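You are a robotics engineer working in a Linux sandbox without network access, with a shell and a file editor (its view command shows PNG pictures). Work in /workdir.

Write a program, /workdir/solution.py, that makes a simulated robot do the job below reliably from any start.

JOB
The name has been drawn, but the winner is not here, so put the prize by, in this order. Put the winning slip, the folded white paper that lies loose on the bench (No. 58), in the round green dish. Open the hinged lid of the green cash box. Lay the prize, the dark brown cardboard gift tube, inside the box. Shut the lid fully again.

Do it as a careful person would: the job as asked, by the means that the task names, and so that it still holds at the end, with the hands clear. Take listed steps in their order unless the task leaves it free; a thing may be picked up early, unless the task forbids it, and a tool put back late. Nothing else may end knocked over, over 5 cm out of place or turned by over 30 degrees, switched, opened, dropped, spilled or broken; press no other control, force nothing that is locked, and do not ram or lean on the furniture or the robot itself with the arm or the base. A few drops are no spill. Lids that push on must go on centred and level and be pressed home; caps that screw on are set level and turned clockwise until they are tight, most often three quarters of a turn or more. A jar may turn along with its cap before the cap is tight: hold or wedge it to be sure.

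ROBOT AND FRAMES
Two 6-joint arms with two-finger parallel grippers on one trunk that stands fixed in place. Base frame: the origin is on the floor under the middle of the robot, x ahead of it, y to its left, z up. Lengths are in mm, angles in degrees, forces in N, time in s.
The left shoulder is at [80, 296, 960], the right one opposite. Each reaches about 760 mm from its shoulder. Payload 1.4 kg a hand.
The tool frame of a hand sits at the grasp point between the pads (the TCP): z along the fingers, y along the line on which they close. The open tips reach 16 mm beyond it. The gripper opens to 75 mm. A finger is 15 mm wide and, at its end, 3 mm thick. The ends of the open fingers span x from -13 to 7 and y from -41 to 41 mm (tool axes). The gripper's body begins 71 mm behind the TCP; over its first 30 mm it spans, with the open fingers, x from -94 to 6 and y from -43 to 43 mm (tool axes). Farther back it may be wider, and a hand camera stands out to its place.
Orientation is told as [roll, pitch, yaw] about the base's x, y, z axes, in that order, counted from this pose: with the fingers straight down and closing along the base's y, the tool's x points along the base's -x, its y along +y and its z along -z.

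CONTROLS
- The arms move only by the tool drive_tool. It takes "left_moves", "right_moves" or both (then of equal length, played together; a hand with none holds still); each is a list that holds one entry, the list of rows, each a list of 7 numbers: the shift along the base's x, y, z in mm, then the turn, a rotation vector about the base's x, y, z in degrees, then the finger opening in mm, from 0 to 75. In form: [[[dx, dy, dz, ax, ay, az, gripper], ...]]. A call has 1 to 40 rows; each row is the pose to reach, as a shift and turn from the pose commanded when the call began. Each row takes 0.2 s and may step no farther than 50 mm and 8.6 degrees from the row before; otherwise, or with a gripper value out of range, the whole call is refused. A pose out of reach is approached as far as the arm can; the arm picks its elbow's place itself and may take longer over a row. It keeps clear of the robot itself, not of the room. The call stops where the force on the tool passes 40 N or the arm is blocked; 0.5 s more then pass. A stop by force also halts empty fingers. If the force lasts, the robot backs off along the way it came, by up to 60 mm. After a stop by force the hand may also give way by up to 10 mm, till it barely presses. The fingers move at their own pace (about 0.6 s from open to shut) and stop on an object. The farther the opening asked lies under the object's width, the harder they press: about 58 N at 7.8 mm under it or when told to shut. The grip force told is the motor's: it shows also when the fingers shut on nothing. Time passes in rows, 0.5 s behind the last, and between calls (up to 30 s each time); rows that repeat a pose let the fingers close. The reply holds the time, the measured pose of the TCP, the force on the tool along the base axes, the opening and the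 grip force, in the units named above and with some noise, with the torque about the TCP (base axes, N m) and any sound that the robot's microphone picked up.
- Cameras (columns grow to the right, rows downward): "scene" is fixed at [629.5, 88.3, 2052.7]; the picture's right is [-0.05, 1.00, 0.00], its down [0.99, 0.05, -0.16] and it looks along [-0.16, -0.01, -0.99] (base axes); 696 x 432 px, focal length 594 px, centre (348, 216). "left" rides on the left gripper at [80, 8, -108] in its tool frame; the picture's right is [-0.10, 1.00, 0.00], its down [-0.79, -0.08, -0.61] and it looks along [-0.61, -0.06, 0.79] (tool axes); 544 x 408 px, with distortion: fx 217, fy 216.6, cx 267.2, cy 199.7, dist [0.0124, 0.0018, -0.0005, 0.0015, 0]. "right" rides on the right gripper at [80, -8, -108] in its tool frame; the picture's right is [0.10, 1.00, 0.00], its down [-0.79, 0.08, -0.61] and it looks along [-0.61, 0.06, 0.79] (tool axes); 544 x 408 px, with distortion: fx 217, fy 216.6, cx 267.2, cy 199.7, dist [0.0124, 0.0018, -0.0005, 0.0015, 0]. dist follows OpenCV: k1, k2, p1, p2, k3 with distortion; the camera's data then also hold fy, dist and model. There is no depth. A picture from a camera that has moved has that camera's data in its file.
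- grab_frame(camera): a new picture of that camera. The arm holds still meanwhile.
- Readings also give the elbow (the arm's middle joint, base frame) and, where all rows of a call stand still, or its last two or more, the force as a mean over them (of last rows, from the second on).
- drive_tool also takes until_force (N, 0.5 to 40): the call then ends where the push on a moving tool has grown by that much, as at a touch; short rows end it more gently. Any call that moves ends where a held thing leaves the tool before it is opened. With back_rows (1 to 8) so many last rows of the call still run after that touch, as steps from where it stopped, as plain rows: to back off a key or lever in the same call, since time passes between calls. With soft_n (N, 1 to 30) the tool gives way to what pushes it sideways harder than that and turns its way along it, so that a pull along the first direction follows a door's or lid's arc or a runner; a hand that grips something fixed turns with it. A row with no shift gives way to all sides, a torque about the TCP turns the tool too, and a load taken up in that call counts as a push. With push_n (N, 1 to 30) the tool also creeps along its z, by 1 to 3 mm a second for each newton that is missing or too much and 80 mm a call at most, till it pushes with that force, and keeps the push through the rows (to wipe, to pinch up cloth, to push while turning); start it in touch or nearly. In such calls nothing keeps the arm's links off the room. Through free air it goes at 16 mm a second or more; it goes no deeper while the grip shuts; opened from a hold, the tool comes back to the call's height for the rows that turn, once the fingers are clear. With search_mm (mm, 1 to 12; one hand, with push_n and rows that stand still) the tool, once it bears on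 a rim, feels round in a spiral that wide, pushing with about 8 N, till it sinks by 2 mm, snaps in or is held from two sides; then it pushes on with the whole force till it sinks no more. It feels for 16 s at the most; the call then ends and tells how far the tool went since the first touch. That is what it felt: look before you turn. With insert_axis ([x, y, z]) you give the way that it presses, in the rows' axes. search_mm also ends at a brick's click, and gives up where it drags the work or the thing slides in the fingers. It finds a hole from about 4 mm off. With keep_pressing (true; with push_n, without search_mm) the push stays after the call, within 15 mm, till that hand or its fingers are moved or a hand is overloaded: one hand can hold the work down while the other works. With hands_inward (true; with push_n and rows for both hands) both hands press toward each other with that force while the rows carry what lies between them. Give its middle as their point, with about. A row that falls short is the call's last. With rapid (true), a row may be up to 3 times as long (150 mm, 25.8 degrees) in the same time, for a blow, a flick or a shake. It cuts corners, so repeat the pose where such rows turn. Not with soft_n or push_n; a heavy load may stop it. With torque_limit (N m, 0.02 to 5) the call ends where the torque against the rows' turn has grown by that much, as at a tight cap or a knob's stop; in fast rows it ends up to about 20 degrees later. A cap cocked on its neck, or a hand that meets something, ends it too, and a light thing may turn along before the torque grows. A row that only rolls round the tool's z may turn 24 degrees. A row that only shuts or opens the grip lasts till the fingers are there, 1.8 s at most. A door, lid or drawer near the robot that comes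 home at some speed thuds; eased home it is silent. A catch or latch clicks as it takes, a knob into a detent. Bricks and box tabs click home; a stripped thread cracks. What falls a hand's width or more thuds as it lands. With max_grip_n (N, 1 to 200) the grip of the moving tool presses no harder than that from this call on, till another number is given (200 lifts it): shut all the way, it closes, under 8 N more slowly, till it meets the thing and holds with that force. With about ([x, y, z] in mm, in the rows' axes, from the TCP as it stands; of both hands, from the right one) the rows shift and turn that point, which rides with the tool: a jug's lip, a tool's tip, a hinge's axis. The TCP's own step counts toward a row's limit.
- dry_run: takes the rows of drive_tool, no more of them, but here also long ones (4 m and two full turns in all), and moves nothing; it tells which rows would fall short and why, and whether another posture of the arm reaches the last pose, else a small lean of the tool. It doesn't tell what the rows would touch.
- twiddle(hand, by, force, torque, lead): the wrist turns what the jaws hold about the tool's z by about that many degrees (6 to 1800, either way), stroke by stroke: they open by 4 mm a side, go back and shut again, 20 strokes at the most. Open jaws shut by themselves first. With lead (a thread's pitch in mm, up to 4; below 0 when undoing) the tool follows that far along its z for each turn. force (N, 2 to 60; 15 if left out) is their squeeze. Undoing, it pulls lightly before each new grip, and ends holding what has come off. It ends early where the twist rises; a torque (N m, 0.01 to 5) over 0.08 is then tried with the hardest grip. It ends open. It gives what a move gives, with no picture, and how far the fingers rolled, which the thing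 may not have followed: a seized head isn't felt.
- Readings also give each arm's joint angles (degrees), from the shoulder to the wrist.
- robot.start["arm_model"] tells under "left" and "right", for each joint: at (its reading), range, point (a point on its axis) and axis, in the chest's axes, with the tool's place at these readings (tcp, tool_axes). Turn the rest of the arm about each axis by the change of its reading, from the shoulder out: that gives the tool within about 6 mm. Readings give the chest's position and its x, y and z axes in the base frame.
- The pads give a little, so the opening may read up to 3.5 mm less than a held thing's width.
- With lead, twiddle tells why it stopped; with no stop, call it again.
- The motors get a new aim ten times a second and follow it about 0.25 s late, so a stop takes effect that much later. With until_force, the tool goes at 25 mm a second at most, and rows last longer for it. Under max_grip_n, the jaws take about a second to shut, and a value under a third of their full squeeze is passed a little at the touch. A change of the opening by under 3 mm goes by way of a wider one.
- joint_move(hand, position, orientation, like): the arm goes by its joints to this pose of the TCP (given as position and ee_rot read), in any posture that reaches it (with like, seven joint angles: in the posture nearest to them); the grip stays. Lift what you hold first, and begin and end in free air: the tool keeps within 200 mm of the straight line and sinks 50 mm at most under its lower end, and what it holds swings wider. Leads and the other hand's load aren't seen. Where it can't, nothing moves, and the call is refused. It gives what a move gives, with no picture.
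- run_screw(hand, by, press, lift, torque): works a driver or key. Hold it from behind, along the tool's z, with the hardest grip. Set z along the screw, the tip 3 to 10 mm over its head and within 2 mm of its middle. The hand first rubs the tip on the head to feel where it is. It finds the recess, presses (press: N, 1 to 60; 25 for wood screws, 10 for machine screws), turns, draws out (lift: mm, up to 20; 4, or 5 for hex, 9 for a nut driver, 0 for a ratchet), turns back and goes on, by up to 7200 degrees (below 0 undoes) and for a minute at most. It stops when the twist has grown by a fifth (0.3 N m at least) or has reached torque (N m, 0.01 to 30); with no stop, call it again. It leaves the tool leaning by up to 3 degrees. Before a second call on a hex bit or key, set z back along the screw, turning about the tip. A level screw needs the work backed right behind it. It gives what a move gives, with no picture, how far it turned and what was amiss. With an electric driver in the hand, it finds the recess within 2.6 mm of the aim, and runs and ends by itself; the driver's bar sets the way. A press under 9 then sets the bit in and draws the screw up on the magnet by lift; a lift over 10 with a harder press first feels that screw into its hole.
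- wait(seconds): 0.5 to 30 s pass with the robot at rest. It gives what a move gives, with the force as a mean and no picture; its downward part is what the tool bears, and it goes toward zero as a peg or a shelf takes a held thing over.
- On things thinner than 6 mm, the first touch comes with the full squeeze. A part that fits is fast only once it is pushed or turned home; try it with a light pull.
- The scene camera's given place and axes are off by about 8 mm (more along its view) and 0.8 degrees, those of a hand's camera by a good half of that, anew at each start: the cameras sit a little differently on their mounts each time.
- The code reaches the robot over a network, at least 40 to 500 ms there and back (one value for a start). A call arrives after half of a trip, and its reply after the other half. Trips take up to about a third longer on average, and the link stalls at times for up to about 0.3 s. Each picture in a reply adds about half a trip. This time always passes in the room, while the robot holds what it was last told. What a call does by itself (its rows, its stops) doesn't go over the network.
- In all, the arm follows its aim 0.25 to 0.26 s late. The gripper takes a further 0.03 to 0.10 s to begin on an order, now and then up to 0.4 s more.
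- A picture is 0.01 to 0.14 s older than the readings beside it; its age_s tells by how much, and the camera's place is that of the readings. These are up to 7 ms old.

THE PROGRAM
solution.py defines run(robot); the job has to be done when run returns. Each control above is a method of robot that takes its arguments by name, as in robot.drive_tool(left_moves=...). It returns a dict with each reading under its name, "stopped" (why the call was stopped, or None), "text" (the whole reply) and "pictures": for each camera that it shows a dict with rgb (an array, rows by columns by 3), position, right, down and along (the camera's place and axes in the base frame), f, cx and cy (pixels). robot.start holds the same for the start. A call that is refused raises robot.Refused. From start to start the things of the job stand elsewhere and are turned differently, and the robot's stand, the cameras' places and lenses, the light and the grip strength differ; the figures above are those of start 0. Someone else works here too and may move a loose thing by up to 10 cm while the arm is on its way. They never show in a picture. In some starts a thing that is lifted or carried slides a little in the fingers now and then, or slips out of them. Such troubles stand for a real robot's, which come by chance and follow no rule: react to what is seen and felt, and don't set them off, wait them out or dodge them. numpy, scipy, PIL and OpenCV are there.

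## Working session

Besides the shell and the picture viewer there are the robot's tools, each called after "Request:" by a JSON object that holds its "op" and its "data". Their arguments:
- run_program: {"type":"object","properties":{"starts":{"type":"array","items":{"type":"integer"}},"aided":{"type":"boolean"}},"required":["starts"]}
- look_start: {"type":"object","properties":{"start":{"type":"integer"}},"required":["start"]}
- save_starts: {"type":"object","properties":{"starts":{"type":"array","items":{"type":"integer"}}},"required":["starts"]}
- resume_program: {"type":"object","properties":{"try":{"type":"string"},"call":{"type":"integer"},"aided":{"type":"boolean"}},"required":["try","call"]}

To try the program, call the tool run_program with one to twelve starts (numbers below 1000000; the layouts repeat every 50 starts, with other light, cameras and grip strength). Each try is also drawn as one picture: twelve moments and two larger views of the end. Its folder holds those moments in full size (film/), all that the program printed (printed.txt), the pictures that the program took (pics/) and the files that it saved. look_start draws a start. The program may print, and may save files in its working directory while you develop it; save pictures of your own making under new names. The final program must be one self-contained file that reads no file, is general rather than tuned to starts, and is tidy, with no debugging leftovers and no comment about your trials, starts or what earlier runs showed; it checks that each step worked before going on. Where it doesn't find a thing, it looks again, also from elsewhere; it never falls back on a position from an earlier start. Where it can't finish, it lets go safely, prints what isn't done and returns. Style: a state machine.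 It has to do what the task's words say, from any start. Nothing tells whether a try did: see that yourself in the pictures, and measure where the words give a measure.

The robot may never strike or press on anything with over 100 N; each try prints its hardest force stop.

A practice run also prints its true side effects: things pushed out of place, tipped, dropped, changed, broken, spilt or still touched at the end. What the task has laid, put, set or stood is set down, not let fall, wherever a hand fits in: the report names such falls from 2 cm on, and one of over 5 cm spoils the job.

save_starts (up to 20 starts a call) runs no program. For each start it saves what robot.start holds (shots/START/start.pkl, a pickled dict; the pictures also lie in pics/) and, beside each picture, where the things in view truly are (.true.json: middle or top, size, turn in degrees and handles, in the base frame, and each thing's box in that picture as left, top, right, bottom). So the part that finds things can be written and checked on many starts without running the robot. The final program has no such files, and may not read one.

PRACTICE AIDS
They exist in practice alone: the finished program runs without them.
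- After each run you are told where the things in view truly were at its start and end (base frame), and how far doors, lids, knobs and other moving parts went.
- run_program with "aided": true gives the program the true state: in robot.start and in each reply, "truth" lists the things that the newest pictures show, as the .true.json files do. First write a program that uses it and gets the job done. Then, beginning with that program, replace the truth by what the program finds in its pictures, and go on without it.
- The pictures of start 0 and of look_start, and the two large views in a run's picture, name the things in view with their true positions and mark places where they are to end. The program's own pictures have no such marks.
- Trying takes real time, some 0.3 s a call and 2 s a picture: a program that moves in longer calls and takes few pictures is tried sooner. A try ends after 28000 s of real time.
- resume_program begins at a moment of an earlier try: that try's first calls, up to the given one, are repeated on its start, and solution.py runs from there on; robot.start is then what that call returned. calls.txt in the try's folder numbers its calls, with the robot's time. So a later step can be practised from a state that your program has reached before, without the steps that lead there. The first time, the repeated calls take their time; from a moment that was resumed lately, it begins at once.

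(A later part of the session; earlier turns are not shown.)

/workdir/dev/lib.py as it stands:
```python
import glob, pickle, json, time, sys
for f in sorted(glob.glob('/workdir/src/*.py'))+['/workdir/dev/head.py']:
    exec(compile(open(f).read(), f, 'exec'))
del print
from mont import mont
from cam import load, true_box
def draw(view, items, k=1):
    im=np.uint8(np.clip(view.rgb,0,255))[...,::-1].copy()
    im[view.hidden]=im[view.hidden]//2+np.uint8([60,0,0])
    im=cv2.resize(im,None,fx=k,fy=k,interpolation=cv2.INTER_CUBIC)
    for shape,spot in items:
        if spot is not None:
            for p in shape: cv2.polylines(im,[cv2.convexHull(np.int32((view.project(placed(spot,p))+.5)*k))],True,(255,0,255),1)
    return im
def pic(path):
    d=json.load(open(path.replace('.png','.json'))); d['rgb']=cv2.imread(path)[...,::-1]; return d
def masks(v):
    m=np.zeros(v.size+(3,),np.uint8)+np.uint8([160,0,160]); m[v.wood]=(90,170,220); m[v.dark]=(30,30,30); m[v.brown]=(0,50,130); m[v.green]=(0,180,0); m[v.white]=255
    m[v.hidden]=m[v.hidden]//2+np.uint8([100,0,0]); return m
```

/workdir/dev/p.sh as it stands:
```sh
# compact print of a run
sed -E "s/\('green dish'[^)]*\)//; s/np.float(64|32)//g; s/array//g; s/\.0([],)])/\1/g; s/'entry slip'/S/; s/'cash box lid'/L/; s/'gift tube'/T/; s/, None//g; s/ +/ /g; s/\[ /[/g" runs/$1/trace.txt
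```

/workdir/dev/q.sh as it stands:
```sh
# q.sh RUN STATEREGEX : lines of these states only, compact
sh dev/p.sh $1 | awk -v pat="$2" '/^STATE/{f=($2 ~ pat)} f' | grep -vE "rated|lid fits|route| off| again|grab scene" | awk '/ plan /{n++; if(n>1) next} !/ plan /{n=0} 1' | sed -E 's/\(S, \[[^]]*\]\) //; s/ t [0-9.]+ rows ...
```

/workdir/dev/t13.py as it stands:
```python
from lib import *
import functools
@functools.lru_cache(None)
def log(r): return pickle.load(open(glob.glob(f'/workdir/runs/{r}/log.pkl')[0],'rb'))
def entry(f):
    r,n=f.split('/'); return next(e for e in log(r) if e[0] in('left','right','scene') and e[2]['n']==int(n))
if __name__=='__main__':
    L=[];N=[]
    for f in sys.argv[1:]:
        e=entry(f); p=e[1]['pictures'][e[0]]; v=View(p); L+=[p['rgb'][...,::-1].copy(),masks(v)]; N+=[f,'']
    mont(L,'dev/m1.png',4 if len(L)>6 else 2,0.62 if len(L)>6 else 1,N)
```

Request:
{"op": "run_program", "data": {"starts": [72,73,74,75,76,78,79,80,81,82,83,84]}}

```text
start 72: the program ran to its end; ended at 207 s after 82 calls; force stops 0; side effects: none; picture: runs/022_start72/film.png
truly, at the start (base frame, mm): entry slip middle [432.0, -80.0, 918.0], its own corners [[408.0, -85.0, 910.0], [420.0, -90.0, 939.0], [429.0, -65.0, 939.0], [417.0, -61.0, 910.0]], 61% lying open; green dish middle [406.0, -197.0, 922.0], turned -94.0 degrees; cash box lid middle [579.0, 117.0, 986.0], turned to -0.0 degrees (shut 0.0, open 105.0); gift tube middle [457.0, 409.0, 930.0], turned -18.0 degrees; narrow sheath middle [505.0, -354.0, 919.0], turned -99.0 degrees; cash box middle [577.0, 116.0, 936.0], turned 118.0 degrees; yellow note middle [596.0, -324.0, 919.0], its own corners [[561.0, -278.0, 910.0], [570.0, -377.0, 910.0], [631.0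, -372.0, 910.0], [622.0, -272.0, 910.0]], 94% lying open; curved sheath middle [474.0, -630.0, 926.0], turned -79.0 degrees; yellow note middle [450.0, 550.0, 910.0], its own corners [[404.0, 595.0, 910.0], [422.0, 492.0, 910.0], [497.0, 505.0, 910.0], [478.0, 608.0, 910.0]], 100% lying open; short sheath middle [653.0, -349.0, 918.0], turned 99.0 degrees; yellow note middle [646.0, -176.0, 910.0], its own corners [[618.0, -118.0, 910.0], [600.0, -221.0, 910.0], [674.0, -234.0, 910.0], [693.0, -131.0, 911.0]], 100% lying open; russet sheath middle [645.0, -584.0, 919.0], turned -90.0 degrees
truly, at the end (base frame, mm): entry slip middle [397.0, -189.0, 924.0], its own corners [[371.0, -184.0, 914.0], [392.0, -202.0, 950.0], [408.0, -182.0, 950.0], [388.0, -164.0, 914.0]], 61% lying open; green dish middle [406.0, -197.0, 922.0], turned -94.0 degrees; cash box lid middle [579.0, 117.0, 986.0], turned to -0.0 degrees (shut 0.0, open 105.0); yellow note middle [450.0, 550.0, 910.0], its own corners [[404.0, 595.0, 910.0], [422.0, 492.0, 910.0], [497.0, 505.0, 910.0], [478.0, 608.0, 910.0]], 100% lying open; narrow sheath middle [505.0, -354.0, 919.0], turned -99.0 degrees; curved sheath middle [474.0, -630.0, 926.0], turned -79.0 degrees; yellow note middle [450.0, 700.0, 910.0], its own corners [[434.0, 761.0, 910.0], [396.0, 668.0, 910.0], [467.0, 639.0, 910.0], [504.0, 732.0, 910.0]], 100% lying open
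truly, parts that move: cash box lid turns from 0 (shut) to 105 (open) degrees: -0 at the start, -0 to 105 on the way, -0 at the end
Done: the slip is in the dish and the tube is shut in the box.

start 73: the program ran to its end; ended at 177 s after 74 calls; force stops 0; side effects: none; picture: runs/022_start73/film.png
truly, at the start (base frame, mm): entry slip middle [482.0, -80.0, 918.0], its own corners [[458.0, -85.0, 910.0], [470.0, -90.0, 939.0], [479.0, -65.0, 939.0], [467.0, -61.0, 910.0]], 61% lying open; green dish middle [573.0, -160.0, 922.0], turned 90.0 degrees; cash box lid middle [510.0, 78.0, 986.0], turned to -0.0 degrees (shut 0.0, open 105.0); gift tube middle [521.0, 416.0, 930.0], turned -43.0 degrees; narrow sheath middle [555.0, -354.0, 919.0], turned -99.0 degrees; cash box middle [510.0, 80.0, 936.0], turned -10.0 degrees; yellow note middle [500.0, 550.0, 910.0], its own corners [[454.0, 595.0, 910.0], [472.0, 492.0, 910.0], [547.0, 505.0, 910.0], [528.0, 608.0, 910.0]], 100% lying open; yellow note middle [646.0, -324.0, 919.0], its own corners [[611.0, -278.0, 910.0], [620.0, -377.0, 910.0], [681.0, -372.0, 910.0], [672.0, -272.0, 910.0]], 94% lying open; short sheath middle [703.0, -349.0, 918.0], turned 99.0 degrees; yellow note middle [696.0, -176.0, 910.0], its own corners [[668.0, -118.0, 910.0], [650.0, -221.0, 910.0], [724.0, -234.0, 910.0], [743.0, -131.0, 911.0]], 100% lying open; curved sheath middle [524.0, -630.0, 926.0], turned -79.0 degrees
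truly, at the end (base frame, mm): entry slip middle [569.0, -146.0, 923.0], its own corners [[557.0, -122.0, 914.0], [557.0, -152.0, 950.0], [583.0, -152.0, 948.0], [583.0, -123.0, 914.0]], 60% lying open; green dish middle [573.0, -160.0, 922.0], turned 90.0 degrees; cash box lid middle [509.0, 78.0, 986.0], turned to -0.0 degrees (shut 0.0, open 105.0); yellow note middle [500.0, 550.0, 910.0], its own corners [[454.0, 595.0, 910.0], [472.0, 492.0, 910.0], [547.0, 505.0, 910.0], [528.0, 608.0, 910.0]], 100% lying open; narrow sheath middle [555.0, -354.0, 919.0], turned -99.0 degrees; curved sheath middle [524.0, -630.0, 926.0], turned -79.0 degrees
truly, parts that move: cash box lid turns from 0 (shut) to 105 (open) degrees: -0 at the start, -0 to 105 on the way, -0 at the end
Done: the slip is in the dish and the tube is shut in the box.

start 74: the program ran to its end; ended at 184 s after 74 calls; force stops 0; side effects: none; picture: runs/022_start74/film.png
truly, at the start (base frame, mm): entry slip middle [432.0, -80.0, 918.0], its own corners [[408.0, -85.0, 910.0], [420.0, -90.0, 939.0], [429.0, -65.0, 939.0], [417.0, -61.0, 910.0]], 61% lying open; green dish middle [510.0, -170.0, 922.0], turned -90.0 degrees; cash box lid middle [604.0, 76.0, 986.0], turned to -0.0 degrees (shut 0.0, open 105.0); gift tube middle [418.0, 390.0, 930.0], turned -136.0 degrees; narrow sheath middle [505.0, -354.0, 919.0], turned -99.0 degrees; yellow note middle [596.0, -324.0, 919.0], its own corners [[561.0, -278.0, 910.0], [570.0, -377.0, 910.0], [631.0, -372.0, 910.0], [622.0, -272.0, 910.0]], 94% lying open; yellow note middle [450.0, 550.0, 910.0], its own corners [[404.0, 595.0, 910.0], [422.0, 492.0, 910.0], [497.0, 505.0, 910.0], [478.0, 608.0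, 910.0]], 100% lying open; cash box middle [604.0, 74.0, 936.0], turned 172.0 degrees; yellow note middle [646.0, -176.0, 910.0], its own corners [[618.0, -118.0, 910.0], [600.0, -221.0, 910.0], [674.0, -234.0, 910.0], [693.0, -131.0, 911.0]], 100% lying open; short sheath middle [653.0, -349.0, 918.0], turned 99.0 degrees; curved sheath middle [474.0, -630.0, 926.0], turned -79.0 degrees; yellow note middle [710.0, -87.0, 910.0], its own corners [[683.0, -35.0, 910.0], [687.0, -140.0, 910.0], [738.0, -139.0, 911.0], [734.0, -34.0, 910.0]], 100% lying open
truly, at the end (base frame, mm): entry slip middle [510.0, -175.0, 925.0], its own corners [[488.0, -163.0, 915.0], [502.0, -170.0, 950.0], [528.0, -168.0, 946.0], [513.0, -154.0, 915.0]], 59% lying open; green dish middle [510.0, -170.0, 922.0], turned -90.0 degrees; cash box lid middle [604.0, 77.0, 986.0], turned to -0.0 degrees (shut 0.0, open 105.0); gift tube middle [577.0, 83.0, 934.0], turned 167.0 degrees; yellow note middle [450.0, 550.0, 910.0], its own corners [[404.0, 595.0, 910.0], [422.0, 492.0, 910.0], [497.0, 505.0, 910.0], [478.0, 608.0, 910.0]], 100% lying open; narrow sheath middle [505.0, -354.0, 919.0], turned -99.0 degrees; curved sheath middle [474.0, -630.0, 926.0], turned -79.0 degrees
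truly, parts that move: cash box lid turns from 0 (shut) to 105 (open) degrees: -0 at the start, -0 to 105 on the way, -0 at the end
Done: the slip is in the dish and the tube is shut in the box.

start 75: the program ran to its end; ended at 201 s after 82 calls; force stops 0; side effects: none; picture: runs/022_start75/film.png
truly, at the start (base frame, mm): entry slip middle [482.0, -30.0, 918.0], its own corners [[458.0, -35.0, 910.0], [470.0, -40.0, 939.0], [479.0, -15.0, 939.0], [467.0, -11.0, 910.0]], 61% lying open; green dish middle [565.0, -131.0, 922.0], turned -8.0 degrees; cash box lid middle [521.0, 119.0, 986.0], turned to -0.0 degrees (shut 0.0, open 105.0); gift tube middle [540.0, 417.0, 930.0], turned 86.0 degrees; narrow sheath middle [555.0, -304.0, 919.0], turned -99.0 degrees; cash box middle [521.0, 121.0, 936.0], turned 7.0 degrees; yellow note middle [646.0, -274.0, 919.0], its own corners [[611.0, -228.0, 910.0], [620.0, -327.0, 910.0], [681.0, -322.0, 910.0], [672.0, -222.0, 910.0]], 94% lying open; yellow note middle [500.0, 600.0, 910.0], its own corners [[454.0, 645.0, 910.0], [472.0, 542.0, 910.0], [547.0, 555.0, 910.0], [528.0, 658.0, 910.0]], 100% lying open; curved sheath middle [524.0, -580.0, 926.0], turned -79.0 degrees; short sheath middle [703.0, -299.0, 918.0], turned 99.0 degrees; yellow note middle [696.0, -126.0, 910.0], its own corners [[668.0, -68.0, 910.0], [650.0, -171.0, 910.0], [724.0, -184.0, 910.0], [743.0, -81.0, 911.0]], 100% lying open
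truly, at the end (base frame, mm): entry slip middle [559.0, -122.0, 924.0], its own corners [[539.0, -104.0, 914.0], [548.0, -131.0, 949.0], [573.0, -122.0, 950.0], [563.0, -95.0, 914.0]], 62% lying open; green dish middle [565.0, -131.0, 922.0], turned -8.0 degrees; cash box lid middle [521.0, 119.0, 986.0], turned to -0.0 degrees (shut 0.0, open 105.0); yellow note middle [500.0, 600.0, 910.0], its own corners [[454.0, 645.0, 910.0], [472.0, 542.0, 910.0], [547.0, 555.0, 910.0], [528.0, 658.0, 910.0]], 100% lying open; curved sheath middle [524.0, -580.0, 926.0], turned -79.0 degrees; narrow sheath middle [555.0, -304.0, 919.0], turned -99.0 degrees
truly, parts that move: cash box lid turns from 0 (shut) to 105 (open) degrees: -0 at the start, -0 to 105 on the way, -0 at the end
Done: the slip is in the dish and the tube is shut in the box.

start 76: the program ran to its end; ended at 205 s after 83 calls; force stops 0; side effects: none; picture: runs/022_start76/film.png
truly, at the start (base frame, mm): entry slip middle [382.0, -30.0, 918.0], its own corners [[358.0, -35.0, 910.0], [370.0, -40.0, 939.0], [379.0, -15.0, 939.0], [367.0, -11.0, 910.0]], 61% lying open; green dish middle [427.0, -131.0, 922.0], turned -77.0 degrees; cash box lid middle [530.0, 187.0, 986.0], turned to -0.0 degrees (shut 0.0, open 105.0); gift tube middle [345.0, 400.0, 930.0], turned 88.0 degrees; curved sheath middle [424.0, -580.0, 926.0], turned -79.0 degrees; cash box middle [528.0, 188.0, 936.0], turned 71.0 degrees; narrow sheath middle [455.0, -304.0, 919.0], turned -99.0 degrees; yellow note middle [400.0, 600.0, 910.0], its own corners [[354.0, 645.0, 910.0], [372.0, 542.0, 910.0], [447.0, 555.0, 910.0], [428.0, 658.0, 910.0]], 100% lying open; yellow note middle [546.0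, -274.0, 919.0], its own corners [[511.0, -228.0, 910.0], [520.0, -327.0, 910.0], [581.0, -322.0, 910.0], [572.0, -222.0, 910.0]], 94% lying open; russet sheath middle [595.0, -534.0, 919.0], turned -90.0 degrees; short sheath middle [603.0, -299.0, 918.0], turned 99.0 degrees
truly, at the end (base frame, mm): entry slip middle [430.0, -130.0, 923.0], its own corners [[406.0, -121.0, 914.0], [419.0, -137.0, 947.0], [439.0, -121.0, 947.0], [427.0, -105.0, 914.0]], 61% lying open; green dish middle [427.0, -131.0, 922.0], turned -77.0 degrees; cash box lid middle [527.0, 186.0, 986.0], turned to -0.0 degrees (shut 0.0, open 105.0); gift tube middle [524.0, 181.0, 934.0], turned 58.0 degrees; cash box top [525.0, 186.0, 914.0], turned 72.0 degrees; yellow note middle [400.0, 600.0, 910.0], its own corners [[354.0, 645.0, 910.0], [372.0, 542.0, 910.0], [447.0, 555.0, 910.0], [428.0, 658.0, 910.0]], 100% lying open; curved sheath middle [424.0, -580.0, 926.0], turned -79.0 degrees; narrow sheath middle [455.0, -304.0, 919.0], turned -99.0 degrees; yellow note middle [400.0, 750.0, 910.0], its own corners [[384.0, 811.0, 910.0], [346.0, 718.0, 910.0], [417.0, 689.0, 910.0], [454.0, 782.0, 910.0]], 100% lying open; yellow note middle [546.0, -274.0, 919.0], its own corners [[511.0, -228.0, 910.0], [520.0, -327.0, 910.0], [581.0, -322.0, 910.0], [572.0, -222.0, 910.0]], 94% lying open; russet sheath middle [595.0, -534.0, 919.0], turned -90.0 degrees
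truly, parts that move: cash box lid turns from 0 (shut) to 105 (open) degrees: -0 at the start, -0 to 105 on the way, -0 at the end
Done: the slip is in the dish and the tube is shut in the box.

start 78: the program ran to its end; ended at 230 s after 92 calls; force stops 0; side effects: none; picture: runs/022_start78/film.png
truly, at the start (base frame, mm): entry slip middle [382.0, -130.0, 918.0], its own corners [[358.0, -135.0, 910.0], [370.0, -140.0, 939.0], [379.0, -115.0, 939.0], [367.0, -111.0, 910.0]], 61% lying open; green dish middle [369.0, -232.0, 922.0], turned 167.0 degrees; cash box lid middle [574.0, 134.0, 986.0], turned to -0.0 degrees (shut 0.0, open 105.0); gift tube middle [479.0, 296.0, 930.0], turned 8.0 degrees; yellow note middle [400.0, 500.0, 910.0], its own corners [[354.0, 545.0, 910.0], [372.0, 442.0, 910.0], [447.0, 455.0, 910.0], [428.0, 558.0, 910.0]], 100% lying open; narrow sheath middle [455.0, -404.0, 919.0], turned -99.0 degrees; curved sheath middle [424.0, -680.0, 926.0], turned -79.0 degrees; cash box middle [574.0, 132.0, 936.0], turned 171.0 degrees; yellow note middle [546.0, -374.0, 919.0], its own corners [[511.0, -328.0, 910.0], [520.0, -427.0, 910.0], [581.0, -422.0, 910.0], [572.0, -322.0, 910.0]], 94% lying open; yellow note middle [400.0, 650.0, 910.0], its own corners [[384.0, 711.0, 910.0], [346.0, 618.0, 910.0], [417.0, 589.0, 910.0], [454.0, 682.0, 910.0]], 100% lying open; short sheath middle [603.0, -399.0, 918.0], turned 99.0 degrees; russet sheath middle [595.0, -634.0, 919.0], turned -90.0 degrees; yellow note middle [596.0, -226.0, 910.0], its own corners [[568.0, -168.0, 910.0], [550.0, -271.0, 910.0], [624.0, -284.0, 910.0], [643.0, -181.0, 911.0]], 100% lying open
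truly, at the end (base frame, mm): entry slip middle [371.0, -233.0, 922.0], its own corners [[355.0, -214.0, 914.0], [358.0, -231.0, 945.0], [383.0, -226.0, 945.0], [381.0, -210.0, 914.0]], 63% lying open; green dish middle [369.0, -232.0, 922.0], turned 167.0 degrees; cash box lid middle [573.0, 134.0, 986.0], turned to -0.0 degrees (shut 0.0, open 105.0); yellow note middle [400.0, 500.0, 910.0], its own corners [[354.0, 545.0, 910.0], [372.0, 442.0, 910.0], [447.0, 455.0, 910.0], [428.0, 558.0, 910.0]], 100% lying open; narrow sheath middle [455.0, -404.0, 919.0], turned -99.0 degrees; yellow note middle [400.0, 650.0, 910.0], its own corners [[384.0, 711.0, 910.0], [346.0, 618.0, 910.0], [417.0, 589.0, 910.0], [454.0, 682.0, 910.0]], 100% lying open; curved sheath middle [424.0, -680.0, 926.0], turned -79.0 degrees; yellow note middle [546.0, -374.0, 919.0], its own corners [[511.0, -328.0, 910.0], [520.0, -427.0, 910.0], [581.0, -422.0, 910.0], [572.0, -322.0, 910.0]], 94% lying open; short sheath middle [603.0, -399.0, 918.0], turned 99.0 degrees
truly, parts that move: cash box lid turns from 0 (shut) to 105 (open) degrees: -0 at the start, -0 to 105 on the way, -0 at the end
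Setback in shut_lid: the left arm stopped short: stopped in row 38 (left hand): the arm was blocked; the commanded pose is now the measured one
Done: the slip is in the dish and the tube is shut in the box.

start 79: the program ran to its end; ended at 208 s after 72 calls; force stops 0; side effects: none; picture: runs/022_start79/film.png
truly, at the start (base frame, mm): entry slip middle [382.0, -130.0, 918.0], its own corners [[358.0, -135.0, 910.0], [370.0, -140.0, 939.0], [379.0, -115.0, 939.0], [367.0, -111.0, 910.0]], 61% lying open; green dish middle [394.0, -232.0, 922.0], turned -76.0 degrees; cash box lid middle [590.0, 68.0, 986.0], turned to -0.0 degrees (shut 0.0, open 105.0); gift tube middle [453.0, 346.0, 930.0], turned -82.0 degrees; yellow note middle [400.0, 500.0, 910.0], its own corners [[354.0, 545.0, 910.0], [372.0, 442.0, 910.0], [447.0, 455.0, 910.0], [428.0, 558.0, 910.0]], 100% lying open; narrow sheath middle [455.0, -404.0, 919.0], turned -99.0 degrees; curved sheath middle [424.0, -680.0, 926.0], turned -79.0 degrees; yellow note middle [546.0, -374.0, 919.0], its own corners [[511.0, -328.0, 910.0], [520.0, -427.0, 910.0], [581.0, -422.0, 910.0], [572.0, -322.0, 910.0]], 94% lying open; yellow note middle [400.0, 650.0, 910.0], its own corners [[384.0, 711.0, 910.0], [346.0, 618.0, 910.0], [417.0, 589.0, 910.0], [454.0, 682.0, 910.0]], 100% lying open; cash box middle [589.0, 70.0, 936.0], turned 13.0 degrees; short sheath middle [603.0, -399.0, 918.0], turned 99.0 degrees; russet sheath middle [595.0, -634.0, 919.0], turned -90.0 degrees; yellow note middle [596.0, -226.0, 910.0], its own corners [[568.0, -168.0, 910.0], [550.0, -271.0, 910.0], [624.0, -284.0, 910.0], [643.0, -181.0, 911.0]], 100% lying open
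truly, at the end (base frame, mm): entry slip middle [387.0, -221.0, 923.0], its own corners [[363.0, -212.0, 914.0], [375.0, -226.0, 946.0], [396.0, -212.0, 948.0], [383.0, -195.0, 914.0]], 61% lying open; green dish middle [394.0, -232.0, 922.0], turned -76.0 degrees; cash box lid middle [589.0, 68.0, 986.0], turned to -0.0 degrees (shut 0.0, open 105.0); yellow note middle [400.0, 500.0, 910.0], its own corners [[354.0, 545.0, 910.0], [372.0, 442.0, 910.0], [447.0, 455.0, 910.0], [428.0, 558.0, 910.0]], 100% lying open; narrow sheath middle [455.0, -404.0, 919.0], turned -99.0 degrees; yellow note middle [400.0, 650.0, 910.0], its own corners [[384.0, 711.0, 910.0], [346.0, 618.0, 910.0], [417.0, 589.0, 910.0], [454.0, 682.0, 910.0]], 100% lying open; curved sheath middle [424.0, -680.0, 926.0], turned -79.0 degrees; yellow note middle [546.0, -374.0, 919.0], its own corners [[511.0, -328.0, 910.0], [520.0, -427.0, 910.0], [581.0, -422.0, 910.0], [572.0, -322.0, 910.0]], 94% lying open; short sheath middle [603.0, -399.0, 918.0], turned 99.0 degrees
truly, parts that move: cash box lid turns from 0 (shut) to 105 (open) degrees: -0 at the start, -0 to 105 on the way, -0 at the end
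Done: the slip is in the dish and the tube is shut in the box.

start 80: the program ran to its end; ended at 216 s after 80 calls; force stops 0; side effects: none; picture: runs/022_start80/film.png
truly, at the start (base frame, mm): entry slip middle [382.0, -80.0, 918.0], its own corners [[358.0, -85.0, 910.0], [370.0, -90.0, 939.0], [379.0, -65.0, 939.0], [367.0, -61.0, 910.0]], 61% lying open; green dish middle [417.0, -185.0, 922.0], turned 71.0 degrees; cash box lid middle [492.0, 53.0, 986.0], turned to -0.0 degrees (shut 0.0, open 105.0); gift tube middle [374.0, 345.0, 930.0], turned -129.0 degrees; narrow sheath middle [455.0, -354.0, 919.0], turned -99.0 degrees; curved sheath middle [424.0, -630.0, 926.0], turned -79.0 degrees; yellow note middle [400.0, 550.0, 910.0], its own corners [[354.0, 595.0, 910.0], [372.0, 492.0, 910.0], [447.0, 505.0, 910.0], [428.0, 608.0, 910.0]], 100% lying open; cash box middle [494.0, 53.0, 936.0], turned -88.0 degrees; yellow note middle [546.0, -324.0, 919.0], its own corners [[511.0, -278.0, 910.0], [520.0, -377.0, 910.0], [581.0, -372.0, 910.0], [572.0, -272.0, 910.0]], 94% lying open; russet sheath middle [595.0, -584.0, 919.0], turned -90.0 degrees; short sheath middle [603.0, -349.0, 918.0], turned 99.0 degrees; yellow note middle [400.0, 700.0, 910.0], its own corners [[384.0, 761.0, 910.0], [346.0, 668.0, 910.0], [417.0, 639.0, 910.0], [454.0, 732.0, 910.0]], 100% lying open
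truly, at the end (base frame, mm): entry slip middle [412.0, -183.0, 924.0], its own corners [[386.0, -193.0, 914.0], [418.0, -197.0, 950.0], [420.0, -171.0, 949.0], [389.0, -167.0, 914.0]], 63% lying open; green dish middle [417.0, -185.0, 922.0], turned 71.0 degrees; cash box lid middle [493.0, 53.0, 986.0], turned to -0.0 degrees (shut 0.0, open 105.0); gift tube middle [494.0, 67.0, 934.0], turned 90.0 degrees; yellow note middle [400.0, 550.0, 910.0], its own corners [[354.0, 595.0, 910.0], [372.0, 492.0, 910.0], [447.0, 505.0, 910.0], [428.0, 608.0, 910.0]], 100% lying open; narrow sheath middle [455.0, -354.0, 919.0], turned -99.0 degrees; curved sheath middle [424.0, -630.0, 926.0], turned -79.0 degrees; yellow note middle [546.0, -324.0, 919.0], its own corners [[511.0, -278.0, 910.0], [520.0, -377.0, 910.0], [581.0, -372.0, 910.0], [572.0, -272.0, 910.0]], 94% lying open
truly, parts that move: cash box lid turns from 0 (shut) to 105 (open) degrees: -0 at the start, -0 to 105 on the way, -0 at the end
Done: the slip is in the dish and the tube is shut in the box.

start 81: the program ran to its end; ended at 165 s after 52 calls; force stops 0; side effects: none; picture: runs/022_start81/film.png
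truly, at the start (base frame, mm): entry slip middle [432.0, -30.0, 918.0], its own corners [[408.0, -35.0, 910.0], [420.0, -40.0, 939.0], [429.0, -15.0, 939.0], [417.0, -11.0, 910.0]], 61% lying open; green dish middle [469.0, -137.0, 922.0], turned 82.0 degrees; cash box lid middle [531.0, 159.0, 986.0], turned to -0.0 degrees (shut 0.0, open 105.0); gift tube middle [467.0, 381.0, 930.0], turned -164.0 degrees; narrow sheath middle [505.0, -304.0, 919.0], turned -99.0 degrees; yellow note middle [450.0, 600.0, 910.0], its own corners [[404.0, 645.0, 910.0], [422.0, 542.0, 910.0], [497.0, 555.0, 910.0], [478.0, 658.0, 910.0]], 100% lying open; yellow note middle [596.0, -274.0, 919.0], its own corners [[561.0, -228.0, 910.0], [570.0, -327.0, 910.0], [631.0, -322.0, 910.0], [622.0, -222.0, 910.0]], 94% lying open; short sheath middle [653.0, -299.0, 918.0], turned 99.0 degrees; yellow note middle [646.0, -126.0, 910.0], its own corners [[618.0, -68.0, 910.0], [600.0, -171.0, 910.0], [674.0, -184.0, 910.0], [693.0, -81.0, 911.0]], 100% lying open; yellow note middle [450.0, 750.0, 910.0], its own corners [[434.0, 811.0, 910.0], [396.0, 718.0, 910.0], [467.0, 689.0, 910.0], [504.0, 782.0, 910.0]], 100% lying open; curved sheath middle [474.0, -580.0, 926.0], turned -79.0 degrees; cash box middle [531.0, 161.0, 936.0], turned 13.0 degrees
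truly, at the end (base frame, mm): entry slip middle [469.0, -128.0, 923.0], its own corners [[459.0, -103.0, 914.0], [455.0, -128.0, 949.0], [481.0, -130.0, 948.0], [485.0, -107.0, 914.0]], 60% lying open; green dish middle [469.0, -137.0, 922.0], turned 82.0 degrees; cash box lid middle [531.0, 159.0, 986.0], turned to -0.0 degrees (shut 0.0, open 105.0); gift tube middle [467.0, 381.0, 930.0], turned -164.0 degrees; yellow note middle [450.0, 600.0, 910.0], its own corners [[404.0, 645.0, 910.0], [422.0, 542.0, 910.0], [497.0, 555.0, 910.0], [478.0, 658.0, 910.0]], 100% lying open; curved sheath middle [474.0, -580.0, 926.0], turned -79.0 degrees; narrow sheath middle [505.0, -304.0, 919.0], turned -99.0 degrees; yellow note middle [450.0, 750.0, 910.0], its own corners [[434.0, 811.0, 910.0], [396.0, 718.0, 910.0], [467.0, 689.0, 910.0], [504.0, 782.0, 910.0]], 100% lying open
truly, parts that move: cash box lid turns from 0 (shut) to 105 (open) degrees: -0 at the start, -0 to -0 on the way, -0 at the end
Setback in open_lid: the box is not where it was
Setback in open_lid: the box is not where it was
Setback in open_lid: the box is not where it was
Setback in open_lid: the box is not where it was
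Not done: the tube is not in the box.
Not done: the lid has not been shut over the tube.

start 82: the program ran to its end; ended at 197 s after 84 calls; force stops 0; side effects: none; picture: runs/022_start82/film.png
truly, at the start (base frame, mm): entry slip middle [432.0, -80.0, 918.0], its own corners [[408.0, -85.0, 910.0], [420.0, -90.0, 939.0], [429.0, -65.0, 939.0], [417.0, -61.0, 910.0]], 61% lying open; green dish middle [523.0, -185.0, 922.0], turned -86.0 degrees; cash box lid middle [622.0, 139.0, 986.0], turned to -0.0 degrees (shut 0.0, open 105.0); gift tube middle [397.0, 339.0, 930.0], turned -111.0 degrees; narrow sheath middle [505.0, -354.0, 919.0], turned -99.0 degrees; yellow note middle [450.0, 550.0, 910.0], its own corners [[404.0, 595.0, 910.0], [422.0, 492.0, 910.0], [497.0, 505.0, 910.0], [478.0, 608.0, 910.0]], 100% lying open; yellow note middle [596.0, -324.0, 919.0], its own corners [[561.0, -278.0, 910.0], [570.0, -377.0, 910.0], [631.0, -372.0, 910.0], [622.0, -272.0, 910.0]], 94% lying open; yellow note middle [450.0, 700.0, 910.0], its own corners [[434.0, 761.0, 910.0], [396.0, 668.0, 910.0], [467.0, 639.0, 910.0], [504.0, 732.0, 910.0]], 100% lying open; yellow note middle [646.0, -176.0, 910.0], its own corners [[618.0, -118.0, 910.0], [600.0, -221.0, 910.0], [674.0, -234.0, 910.0], [693.0, -131.0, 911.0]], 100% lying open; short sheath middle [653.0, -349.0, 918.0], turned 99.0 degrees; curved sheath middle [474.0, -630.0, 926.0], turned -79.0 degrees; yellow note middle [710.0, -87.0, 910.0], its own corners [[683.0, -35.0, 910.0], [687.0, -140.0, 910.0], [738.0, -139.0, 911.0], [734.0, -34.0, 910.0]], 100% lying open
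truly, at the end (base frame, mm): entry slip middle [525.0, -182.0, 923.0], its own corners [[508.0, -164.0, 914.0], [511.0, -181.0, 945.0], [537.0, -175.0, 945.0], [533.0, -158.0, 914.0]], 60% lying open; green dish middle [523.0, -185.0, 922.0], turned -86.0 degrees; cash box lid middle [618.0, 139.0, 986.0], turned to -0.0 degrees (shut 0.0, open 105.0); yellow note middle [450.0, 550.0, 910.0], its own corners [[404.0, 595.0, 910.0], [422.0, 492.0, 910.0], [497.0, 505.0, 910.0], [478.0, 608.0, 910.0]], 100% lying open; narrow sheath middle [505.0, -354.0, 919.0], turned -99.0 degrees; curved sheath middle [474.0, -630.0, 926.0], turned -79.0 degrees; yellow note middle [450.0, 700.0, 910.0], its own corners [[434.0, 761.0, 910.0], [396.0, 668.0, 910.0], [467.0, 639.0, 910.0], [504.0, 732.0, 910.0]], 100% lying open; yellow note middle [596.0, -324.0, 919.0], its own corners [[561.0, -278.0, 910.0], [570.0, -377.0, 910.0], [631.0, -372.0, 910.0], [622.0, -272.0, 910.0]], 94% lying open
truly, parts that move: cash box lid turns from 0 (shut) to 105 (open) degrees: -0 at the start, -0 to 105 on the way, -0 at the end
Done: the slip is in the dish and the tube is shut in the box.

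start 83: the program ran to its end; ended at 213 s after 82 calls; force stops 0; side effects: none; picture: runs/022_start83/film.png
truly, at the start (base frame, mm): entry slip middle [482.0, -130.0, 918.0], its own corners [[458.0, -135.0, 910.0], [470.0, -140.0, 939.0], [479.0, -115.0, 939.0], [467.0, -111.0, 910.0]], 61% lying open; green dish middle [536.0, -219.0, 922.0], turned 175.0 degrees; cash box lid middle [673.0, 61.0, 986.0], turned to -0.0 degrees (shut 0.0, open 105.0); gift tube middle [453.0, 353.0, 930.0], turned 87.0 degrees; narrow sheath middle [555.0, -404.0, 919.0], turned -99.0 degrees; yellow note middle [500.0, 500.0, 910.0], its own corners [[454.0, 545.0, 910.0], [472.0, 442.0, 910.0], [547.0, 455.0, 910.0], [528.0, 558.0, 910.0]], 100% lying open; yellow note middle [646.0, -374.0, 919.0], its own corners [[611.0, -328.0, 910.0], [620.0, -427.0, 910.0], [681.0, -422.0, 910.0], [672.0, -322.0, 910.0]], 94% lying open; yellow note middle [696.0, -226.0, 910.0], its own corners [[668.0, -168.0, 910.0], [650.0, -271.0, 910.0], [724.0, -284.0, 910.0], [743.0, -181.0, 911.0]], 100% lying open; yellow note middle [500.0, 650.0, 910.0], its own corners [[484.0, 711.0, 910.0], [446.0, 618.0, 910.0], [517.0, 589.0, 910.0], [554.0, 682.0, 910.0]], 100% lying open; short sheath middle [703.0, -399.0, 918.0], turned 99.0 degrees; cash box middle [672.0, 59.0, 936.0], turned 166.0 degrees
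truly, at the end (base frame, mm): entry slip middle [546.0, -218.0, 923.0], its own corners [[561.0, -197.0, 914.0], [541.0, -206.0, 948.0], [555.0, -227.0, 946.0], [571.0, -221.0, 914.0]], 63% lying open; green dish middle [536.0, -219.0, 922.0], turned 175.0 degrees; cash box lid middle [671.0, 60.0, 986.0], turned to -0.0 degrees (shut 0.0, open 105.0); yellow note middle [500.0, 500.0, 910.0], its own corners [[454.0, 545.0, 910.0], [472.0, 442.0, 910.0], [547.0, 455.0, 910.0], [528.0, 558.0, 910.0]], 100% lying open; narrow sheath middle [555.0, -404.0, 919.0], turned -99.0 degrees
truly, parts that move: cash box lid turns from 0 (shut) to 105 (open) degrees: -0 at the start, -0 to 105 on the way, -0 at the end
Setback in pick: the tube is not where it was
Done: the slip is in the dish and the tube is shut in the box.

start 84: the program ran to its end; ended at 192 s after 73 calls; force stops 0; side effects: none; picture: runs/022_start84/film.png
truly, at the start (base frame, mm): entry slip middle [382.0, -130.0, 918.0], its own corners [[358.0, -135.0, 910.0], [370.0, -140.0, 939.0], [379.0, -115.0, 939.0], [367.0, -111.0, 910.0]], 61% lying open; green dish middle [481.0, -175.0, 922.0], turned 93.0 degrees; cash box lid middle [525.0, 69.0, 986.0], turned to -0.0 degrees (shut 0.0, open 105.0); gift tube middle [352.0, 278.0, 930.0], turned 78.0 degrees; yellow note middle [400.0, 500.0, 910.0], its own corners [[354.0, 545.0, 910.0], [372.0, 442.0, 910.0], [447.0, 455.0, 910.0], [428.0, 558.0, 910.0]], 100% lying open; narrow sheath middle [455.0, -404.0, 919.0], turned -99.0 degrees; curved sheath middle [424.0, -680.0, 926.0], turned -79.0 degrees; cash box middle [525.0, 71.0, 936.0], turned -11.0 degrees; yellow note middle [546.0, -374.0, 919.0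], its own corners [[511.0, -328.0, 910.0], [520.0, -427.0, 910.0], [581.0, -422.0, 910.0], [572.0, -322.0, 910.0]], 94% lying open; yellow note middle [400.0, 650.0, 910.0], its own corners [[384.0, 711.0, 910.0], [346.0, 618.0, 910.0], [417.0, 589.0, 910.0], [454.0, 682.0, 910.0]], 100% lying open; short sheath middle [603.0, -399.0, 918.0], turned 99.0 degrees; yellow note middle [596.0, -226.0, 910.0], its own corners [[568.0, -168.0, 910.0], [550.0, -271.0, 910.0], [624.0, -284.0, 910.0], [643.0, -181.0, 911.0]], 100% lying open
truly, at the end (base frame, mm): entry slip middle [481.0, -176.0, 922.0], its own corners [[457.0, -176.0, 914.0], [470.0, -184.0, 945.0], [484.0, -162.0, 945.0], [471.0, -154.0, 914.0]], 62% lying open; green dish middle [481.0, -175.0, 922.0], turned 93.0 degrees; cash box lid middle [523.0, 72.0, 986.0], turned to -0.0 degrees (shut 0.0, open 105.0); yellow note middle [400.0, 500.0, 910.0], its own corners [[354.0, 545.0, 910.0], [372.0, 442.0, 910.0], [447.0, 455.0, 910.0], [428.0, 558.0, 910.0]], 100% lying open; narrow sheath middle [455.0, -404.0, 919.0], turned -99.0 degrees; yellow note middle [400.0, 650.0, 910.0], its own corners [[384.0, 711.0, 910.0], [346.0, 618.0, 910.0], [417.0, 589.0, 910.0], [454.0, 682.0, 910.0]], 100% lying open; curved sheath middle [424.0, -680.0, 926.0], turned -79.0 degrees; yellow note middle [546.0, -374.0, 919.0], its own corners [[511.0, -328.0, 910.0], [520.0, -427.0, 910.0], [581.0, -422.0, 910.0], [572.0, -322.0, 910.0]], 94% lying open
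truly, parts that move: cash box lid turns from 0 (shut) to 105 (open) degrees: -0 at the start, -0 to 105 on the way, -0 at the end
Done: the slip is in the dish and the tube is shut in the box.
```

```bash
cd /workdir && python3 dev/h.py 022; sh dev/p.sh 022_start81 | grep -E "again|lid fits|spots|grab scene" | cut -c1-170 | head -16; sh dev/q.sh 022_start78 'shut_lid|recover'; sh dev/p.sh 022_start83 | grep -B8 "not where" | cut -c1-170; python3 dev/t13.py 022_start81/30 022_start81/27
```

```text
022_start72 :: P:[1.6] L:: O:[7.7] P:[39.2] L::[40.4]: S:[7.1]<click> | lag 25 shut_lid76 sur 5 cpu 38
022_start73 :: P:[1.6] L:: O:[7.7] P:[40.0] L:. S:[7.9]<click> | lag 32 shut_lid68 sur 2 cpu 32
022_start74 :: P:[1.6] L:: O.[7.8] P:[39.0] L.. S.[7.6]<click> | lag 40 shut_lid68 sur 3 cpu 34
022_start75 :: P:[1.4] L:: O:[7.5] P:[41.0] L..[38.6]. S:[7.4]<click> | lag 23 shut_lid76 sur 5 cpu 34
022_start76 :: P:[1.8] L:: O.[7.6] P:[40.0] L:[38.6]:[41.8]: S.[7.7]<click> | lag 50 shut_lid77 sur 4 cpu 35
022_start78 :: P:[1.3] L:: O:[7.4] P:[38.4] L:.[39.8]. S:[7.7]<stopped in row 38 (left hand): the arm w> (REC)<stops so far: 1><stops so far: 1> (press)<stops so far: 1>:<stops so far: 1><stops so far: 1><stops so far: 1><stops so far: 1><stops so far: 1><stops so far: 1><stops so far: 1> | lag 50 shut_lid77 sur 10 cpu 44
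022_start79 :: P:[1.5] L:: O.[7.2] P:[41.0] L.[39.1]. S:[7.4]<click> | lag 32 shut_lid66 sur 2 cpu 35
022_start80 :: P:[1.5] L:: O:[10.8][12.0] P:[38.7] L:.[41.4]: S.[12.7]<click> | lag 13 pick12 sur 3 cpu 48
022_start81 :: P:[1.4] L:: O: (REC) O: (REC) O: (REC) O: | lag 6 lay21 sur 3 cpu 61
022_start82 :: P:[1.7] L:: O.[7.6] P:[39.0] L::[38.9]: S:[7.7]<click> | lag 46 shut_lid78 sur 3 cpu 36
022_start83 :: P:[1.5] L:: O.[7.6] P: (REC) P:[40.9] L.. S.[7.9]<click> | lag 61 shut_lid76 sur 3 cpu 44
022_start84 :: P:[1.3] L:: O:[7.8] P:[40.3] L.[39.0]. S.[7.5]<click> | lag 31 shut_lid67 sur 2 cpu 34
 8 grab scene
 lid fits {0.0: (([523. , 157.9, -77.3]), (11840.5))} 1.0
 spots {'box': ([523.4, 156.9, -77.3]), 'dish': ([459.1, -141.7, 149.6]), 'tube': ([461.4, 378.8, 18. ]), 'slip': ([428.8, -37.8, 158.9])} 0.0
 dish again [458.7 -143. -93.8] [459.1 -141.7 149.6]
 26 grab scene
 lid fits {0.0: (([523.7, 156.4, -77.1]), (11855.5)), 105.0: (([542.4, 136. , -48.5]), (6586))} 1.0
 spots {'box': ([523.3, 156.9, -77.3]), 'dish': ([459.7, -141.6, 67.5]), 'tube': ([460.3, 378.4, 17.8]), 'slip': ([462.2, -136.5, 79.8])} 0.0
 29 grab scene
 lid fits {0.0: (([524. , 154.3, -77.9]), (2300))} 0.98
 box again [524.9 151.7 -80.1] [523.3 156.9 -77.3]
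 31 grab scene
 lid fits {0.0: (([524.1, 154.5, -77.4]), (2377)), 105.0: (([534.8, 156.6, -35.1]), (-267))} 0.98
 33 grab scene
 lid fits {0.0: (([523.6, 157.7, -77.5]), (11848)), 105.0: (([541.9, 135.8, -49.9]), (6575))} 1.0
 spots {'box': ([523.3, 156.9, -77.3]), 'dish': ([459.2, -142.8, -157. ]), 'tube': ([460.4, 379.9, 16.9]), 'slip': ([462.2, -136.5, 79.8])} 0.0
 36 grab scene
STATE shut_lid
 plan ['left', 'ByHandle', -90] [12.8 59.5 -0.1 -9.9] 12.8 14.0
 68 l n 40 aim [499. 6. 1303.] err [-1.8 3.7 7.9] [-0.7 -1. 0. ] F [-4. 7. -3.] open 35.8 0.0 slack 16 
 69 l n 10 aim [524. -52. 1034.] err [1.6 -1.5 6.7] [-0.4 -0.5 -0. ] F [-3. 5. 1.] open 35.8 0.0 slack 6 
 70 grab left
 match [27. -0.4 -13.8 5.4 2.2 -0.2] agreement 0.9 10300
 surprise [9.2 1.3 4.2 0. -2.1 0.1]
 72 l n 3 aim [527. -32. 1033.] err [0. -5.2 -5.4] [0.7 0.3 -0.1] F [6. -10. -3.] open 35.8 0.1 slack 8 
 73 l n 4 aim [530. -10. 1040.] err [1.2 -3.8 -7.5] [1.2 0.8 0.2] F [2. -5. -1.] open 35.8 0.0 slack 10 
 74 l n 3 aim [531. 0. 1044.] err [0.4 -8.6 -7.4] [1.3 1. -1.2] F [2. -4. -2.] open 35.8 0.0 slack 11 
 75 l n 3 aim [531. 0. 1044.] err [0.3 -7.8 -5.9] [1.2 0.6 -1.2] F [3. -4. -1.] open 16.0 0.1 slack 12 
 76 l n 4 aim [531. 0. 1044.] err [0.3 -7.3 -6.3] [1.1 0.5 -1.2] F [1. -5. 0.] open 7.7 52.9 slack 12 
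 77 l n 38 aim [574. 131. 1052.] err [-17.9 7.8 -46.1] [4.1 9. 0.7] F [-0. -0. -1.] open 7.8 52.9 slack 61 stopped in row 38 (left hand): the arm was blocked; the command
Setback in shut_lid: the left arm stopped short: stopped in row 38 (left hand): the arm was blocked; the commanded pose is now the measured one
STATE recover
 78 l n 3 aim [556. 139. 1006.] err [-0. 0. -0.2] [0. 0.1 0. ] F [-1. 1. -0.] open 50.0 0.1 slack 61 ['stops so far: 1']
STATE pick
 route left [20.8 12.2] ((0.05611455022048657), (12.200165605455851)) [6.8 18.6 11.1 -11.8 2.6 -2.6]
 43 l t 118.4 rows 19 aim [462. 338. 1003.] err [1.3 0.2 3. ] [-0.3 -0.9 0. ] F [-2. 1. 1.] open 61.6 0.0 slack 7 
 44 grab left
 match [11.9 -0.9 2.8 -0.8 -5.6 1.7] agreement 0.98 7514
 surprise [-1.6 2.2 0.9 0.4 0.2 0.3]
 rated [(1.64, [468, 383, -93])]
 seen [468. 383.2 -92.6] planned [464.7 350.5 86.4]
Setback in pick: the tube is not where it wasTraceback (most recent call last):
  File "/workdir/dev/t13.py", line 10, in <module>
    e=entry(f); p=e[1]['pictures'][e[0]]; v=View(p); L+=[p['rgb'][...,::-1].copy(),masks(v)]; N+=[f,'']
  File "/workdir/dev/t13.py", line 6, in entry
    r,n=f.split('/'); return next(e for e in log(r) if e[0] in('left','right','scene') and e[2]['n']==int(n))
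                             ~~~~^^^^^^^^^^^^^^^^^^^^^^^^^^^^^^^^^^^^^^^^^^^^^^^^^^^^^^^^^^^^^^^^^^^^^^^^^^^^
StopIteration
```

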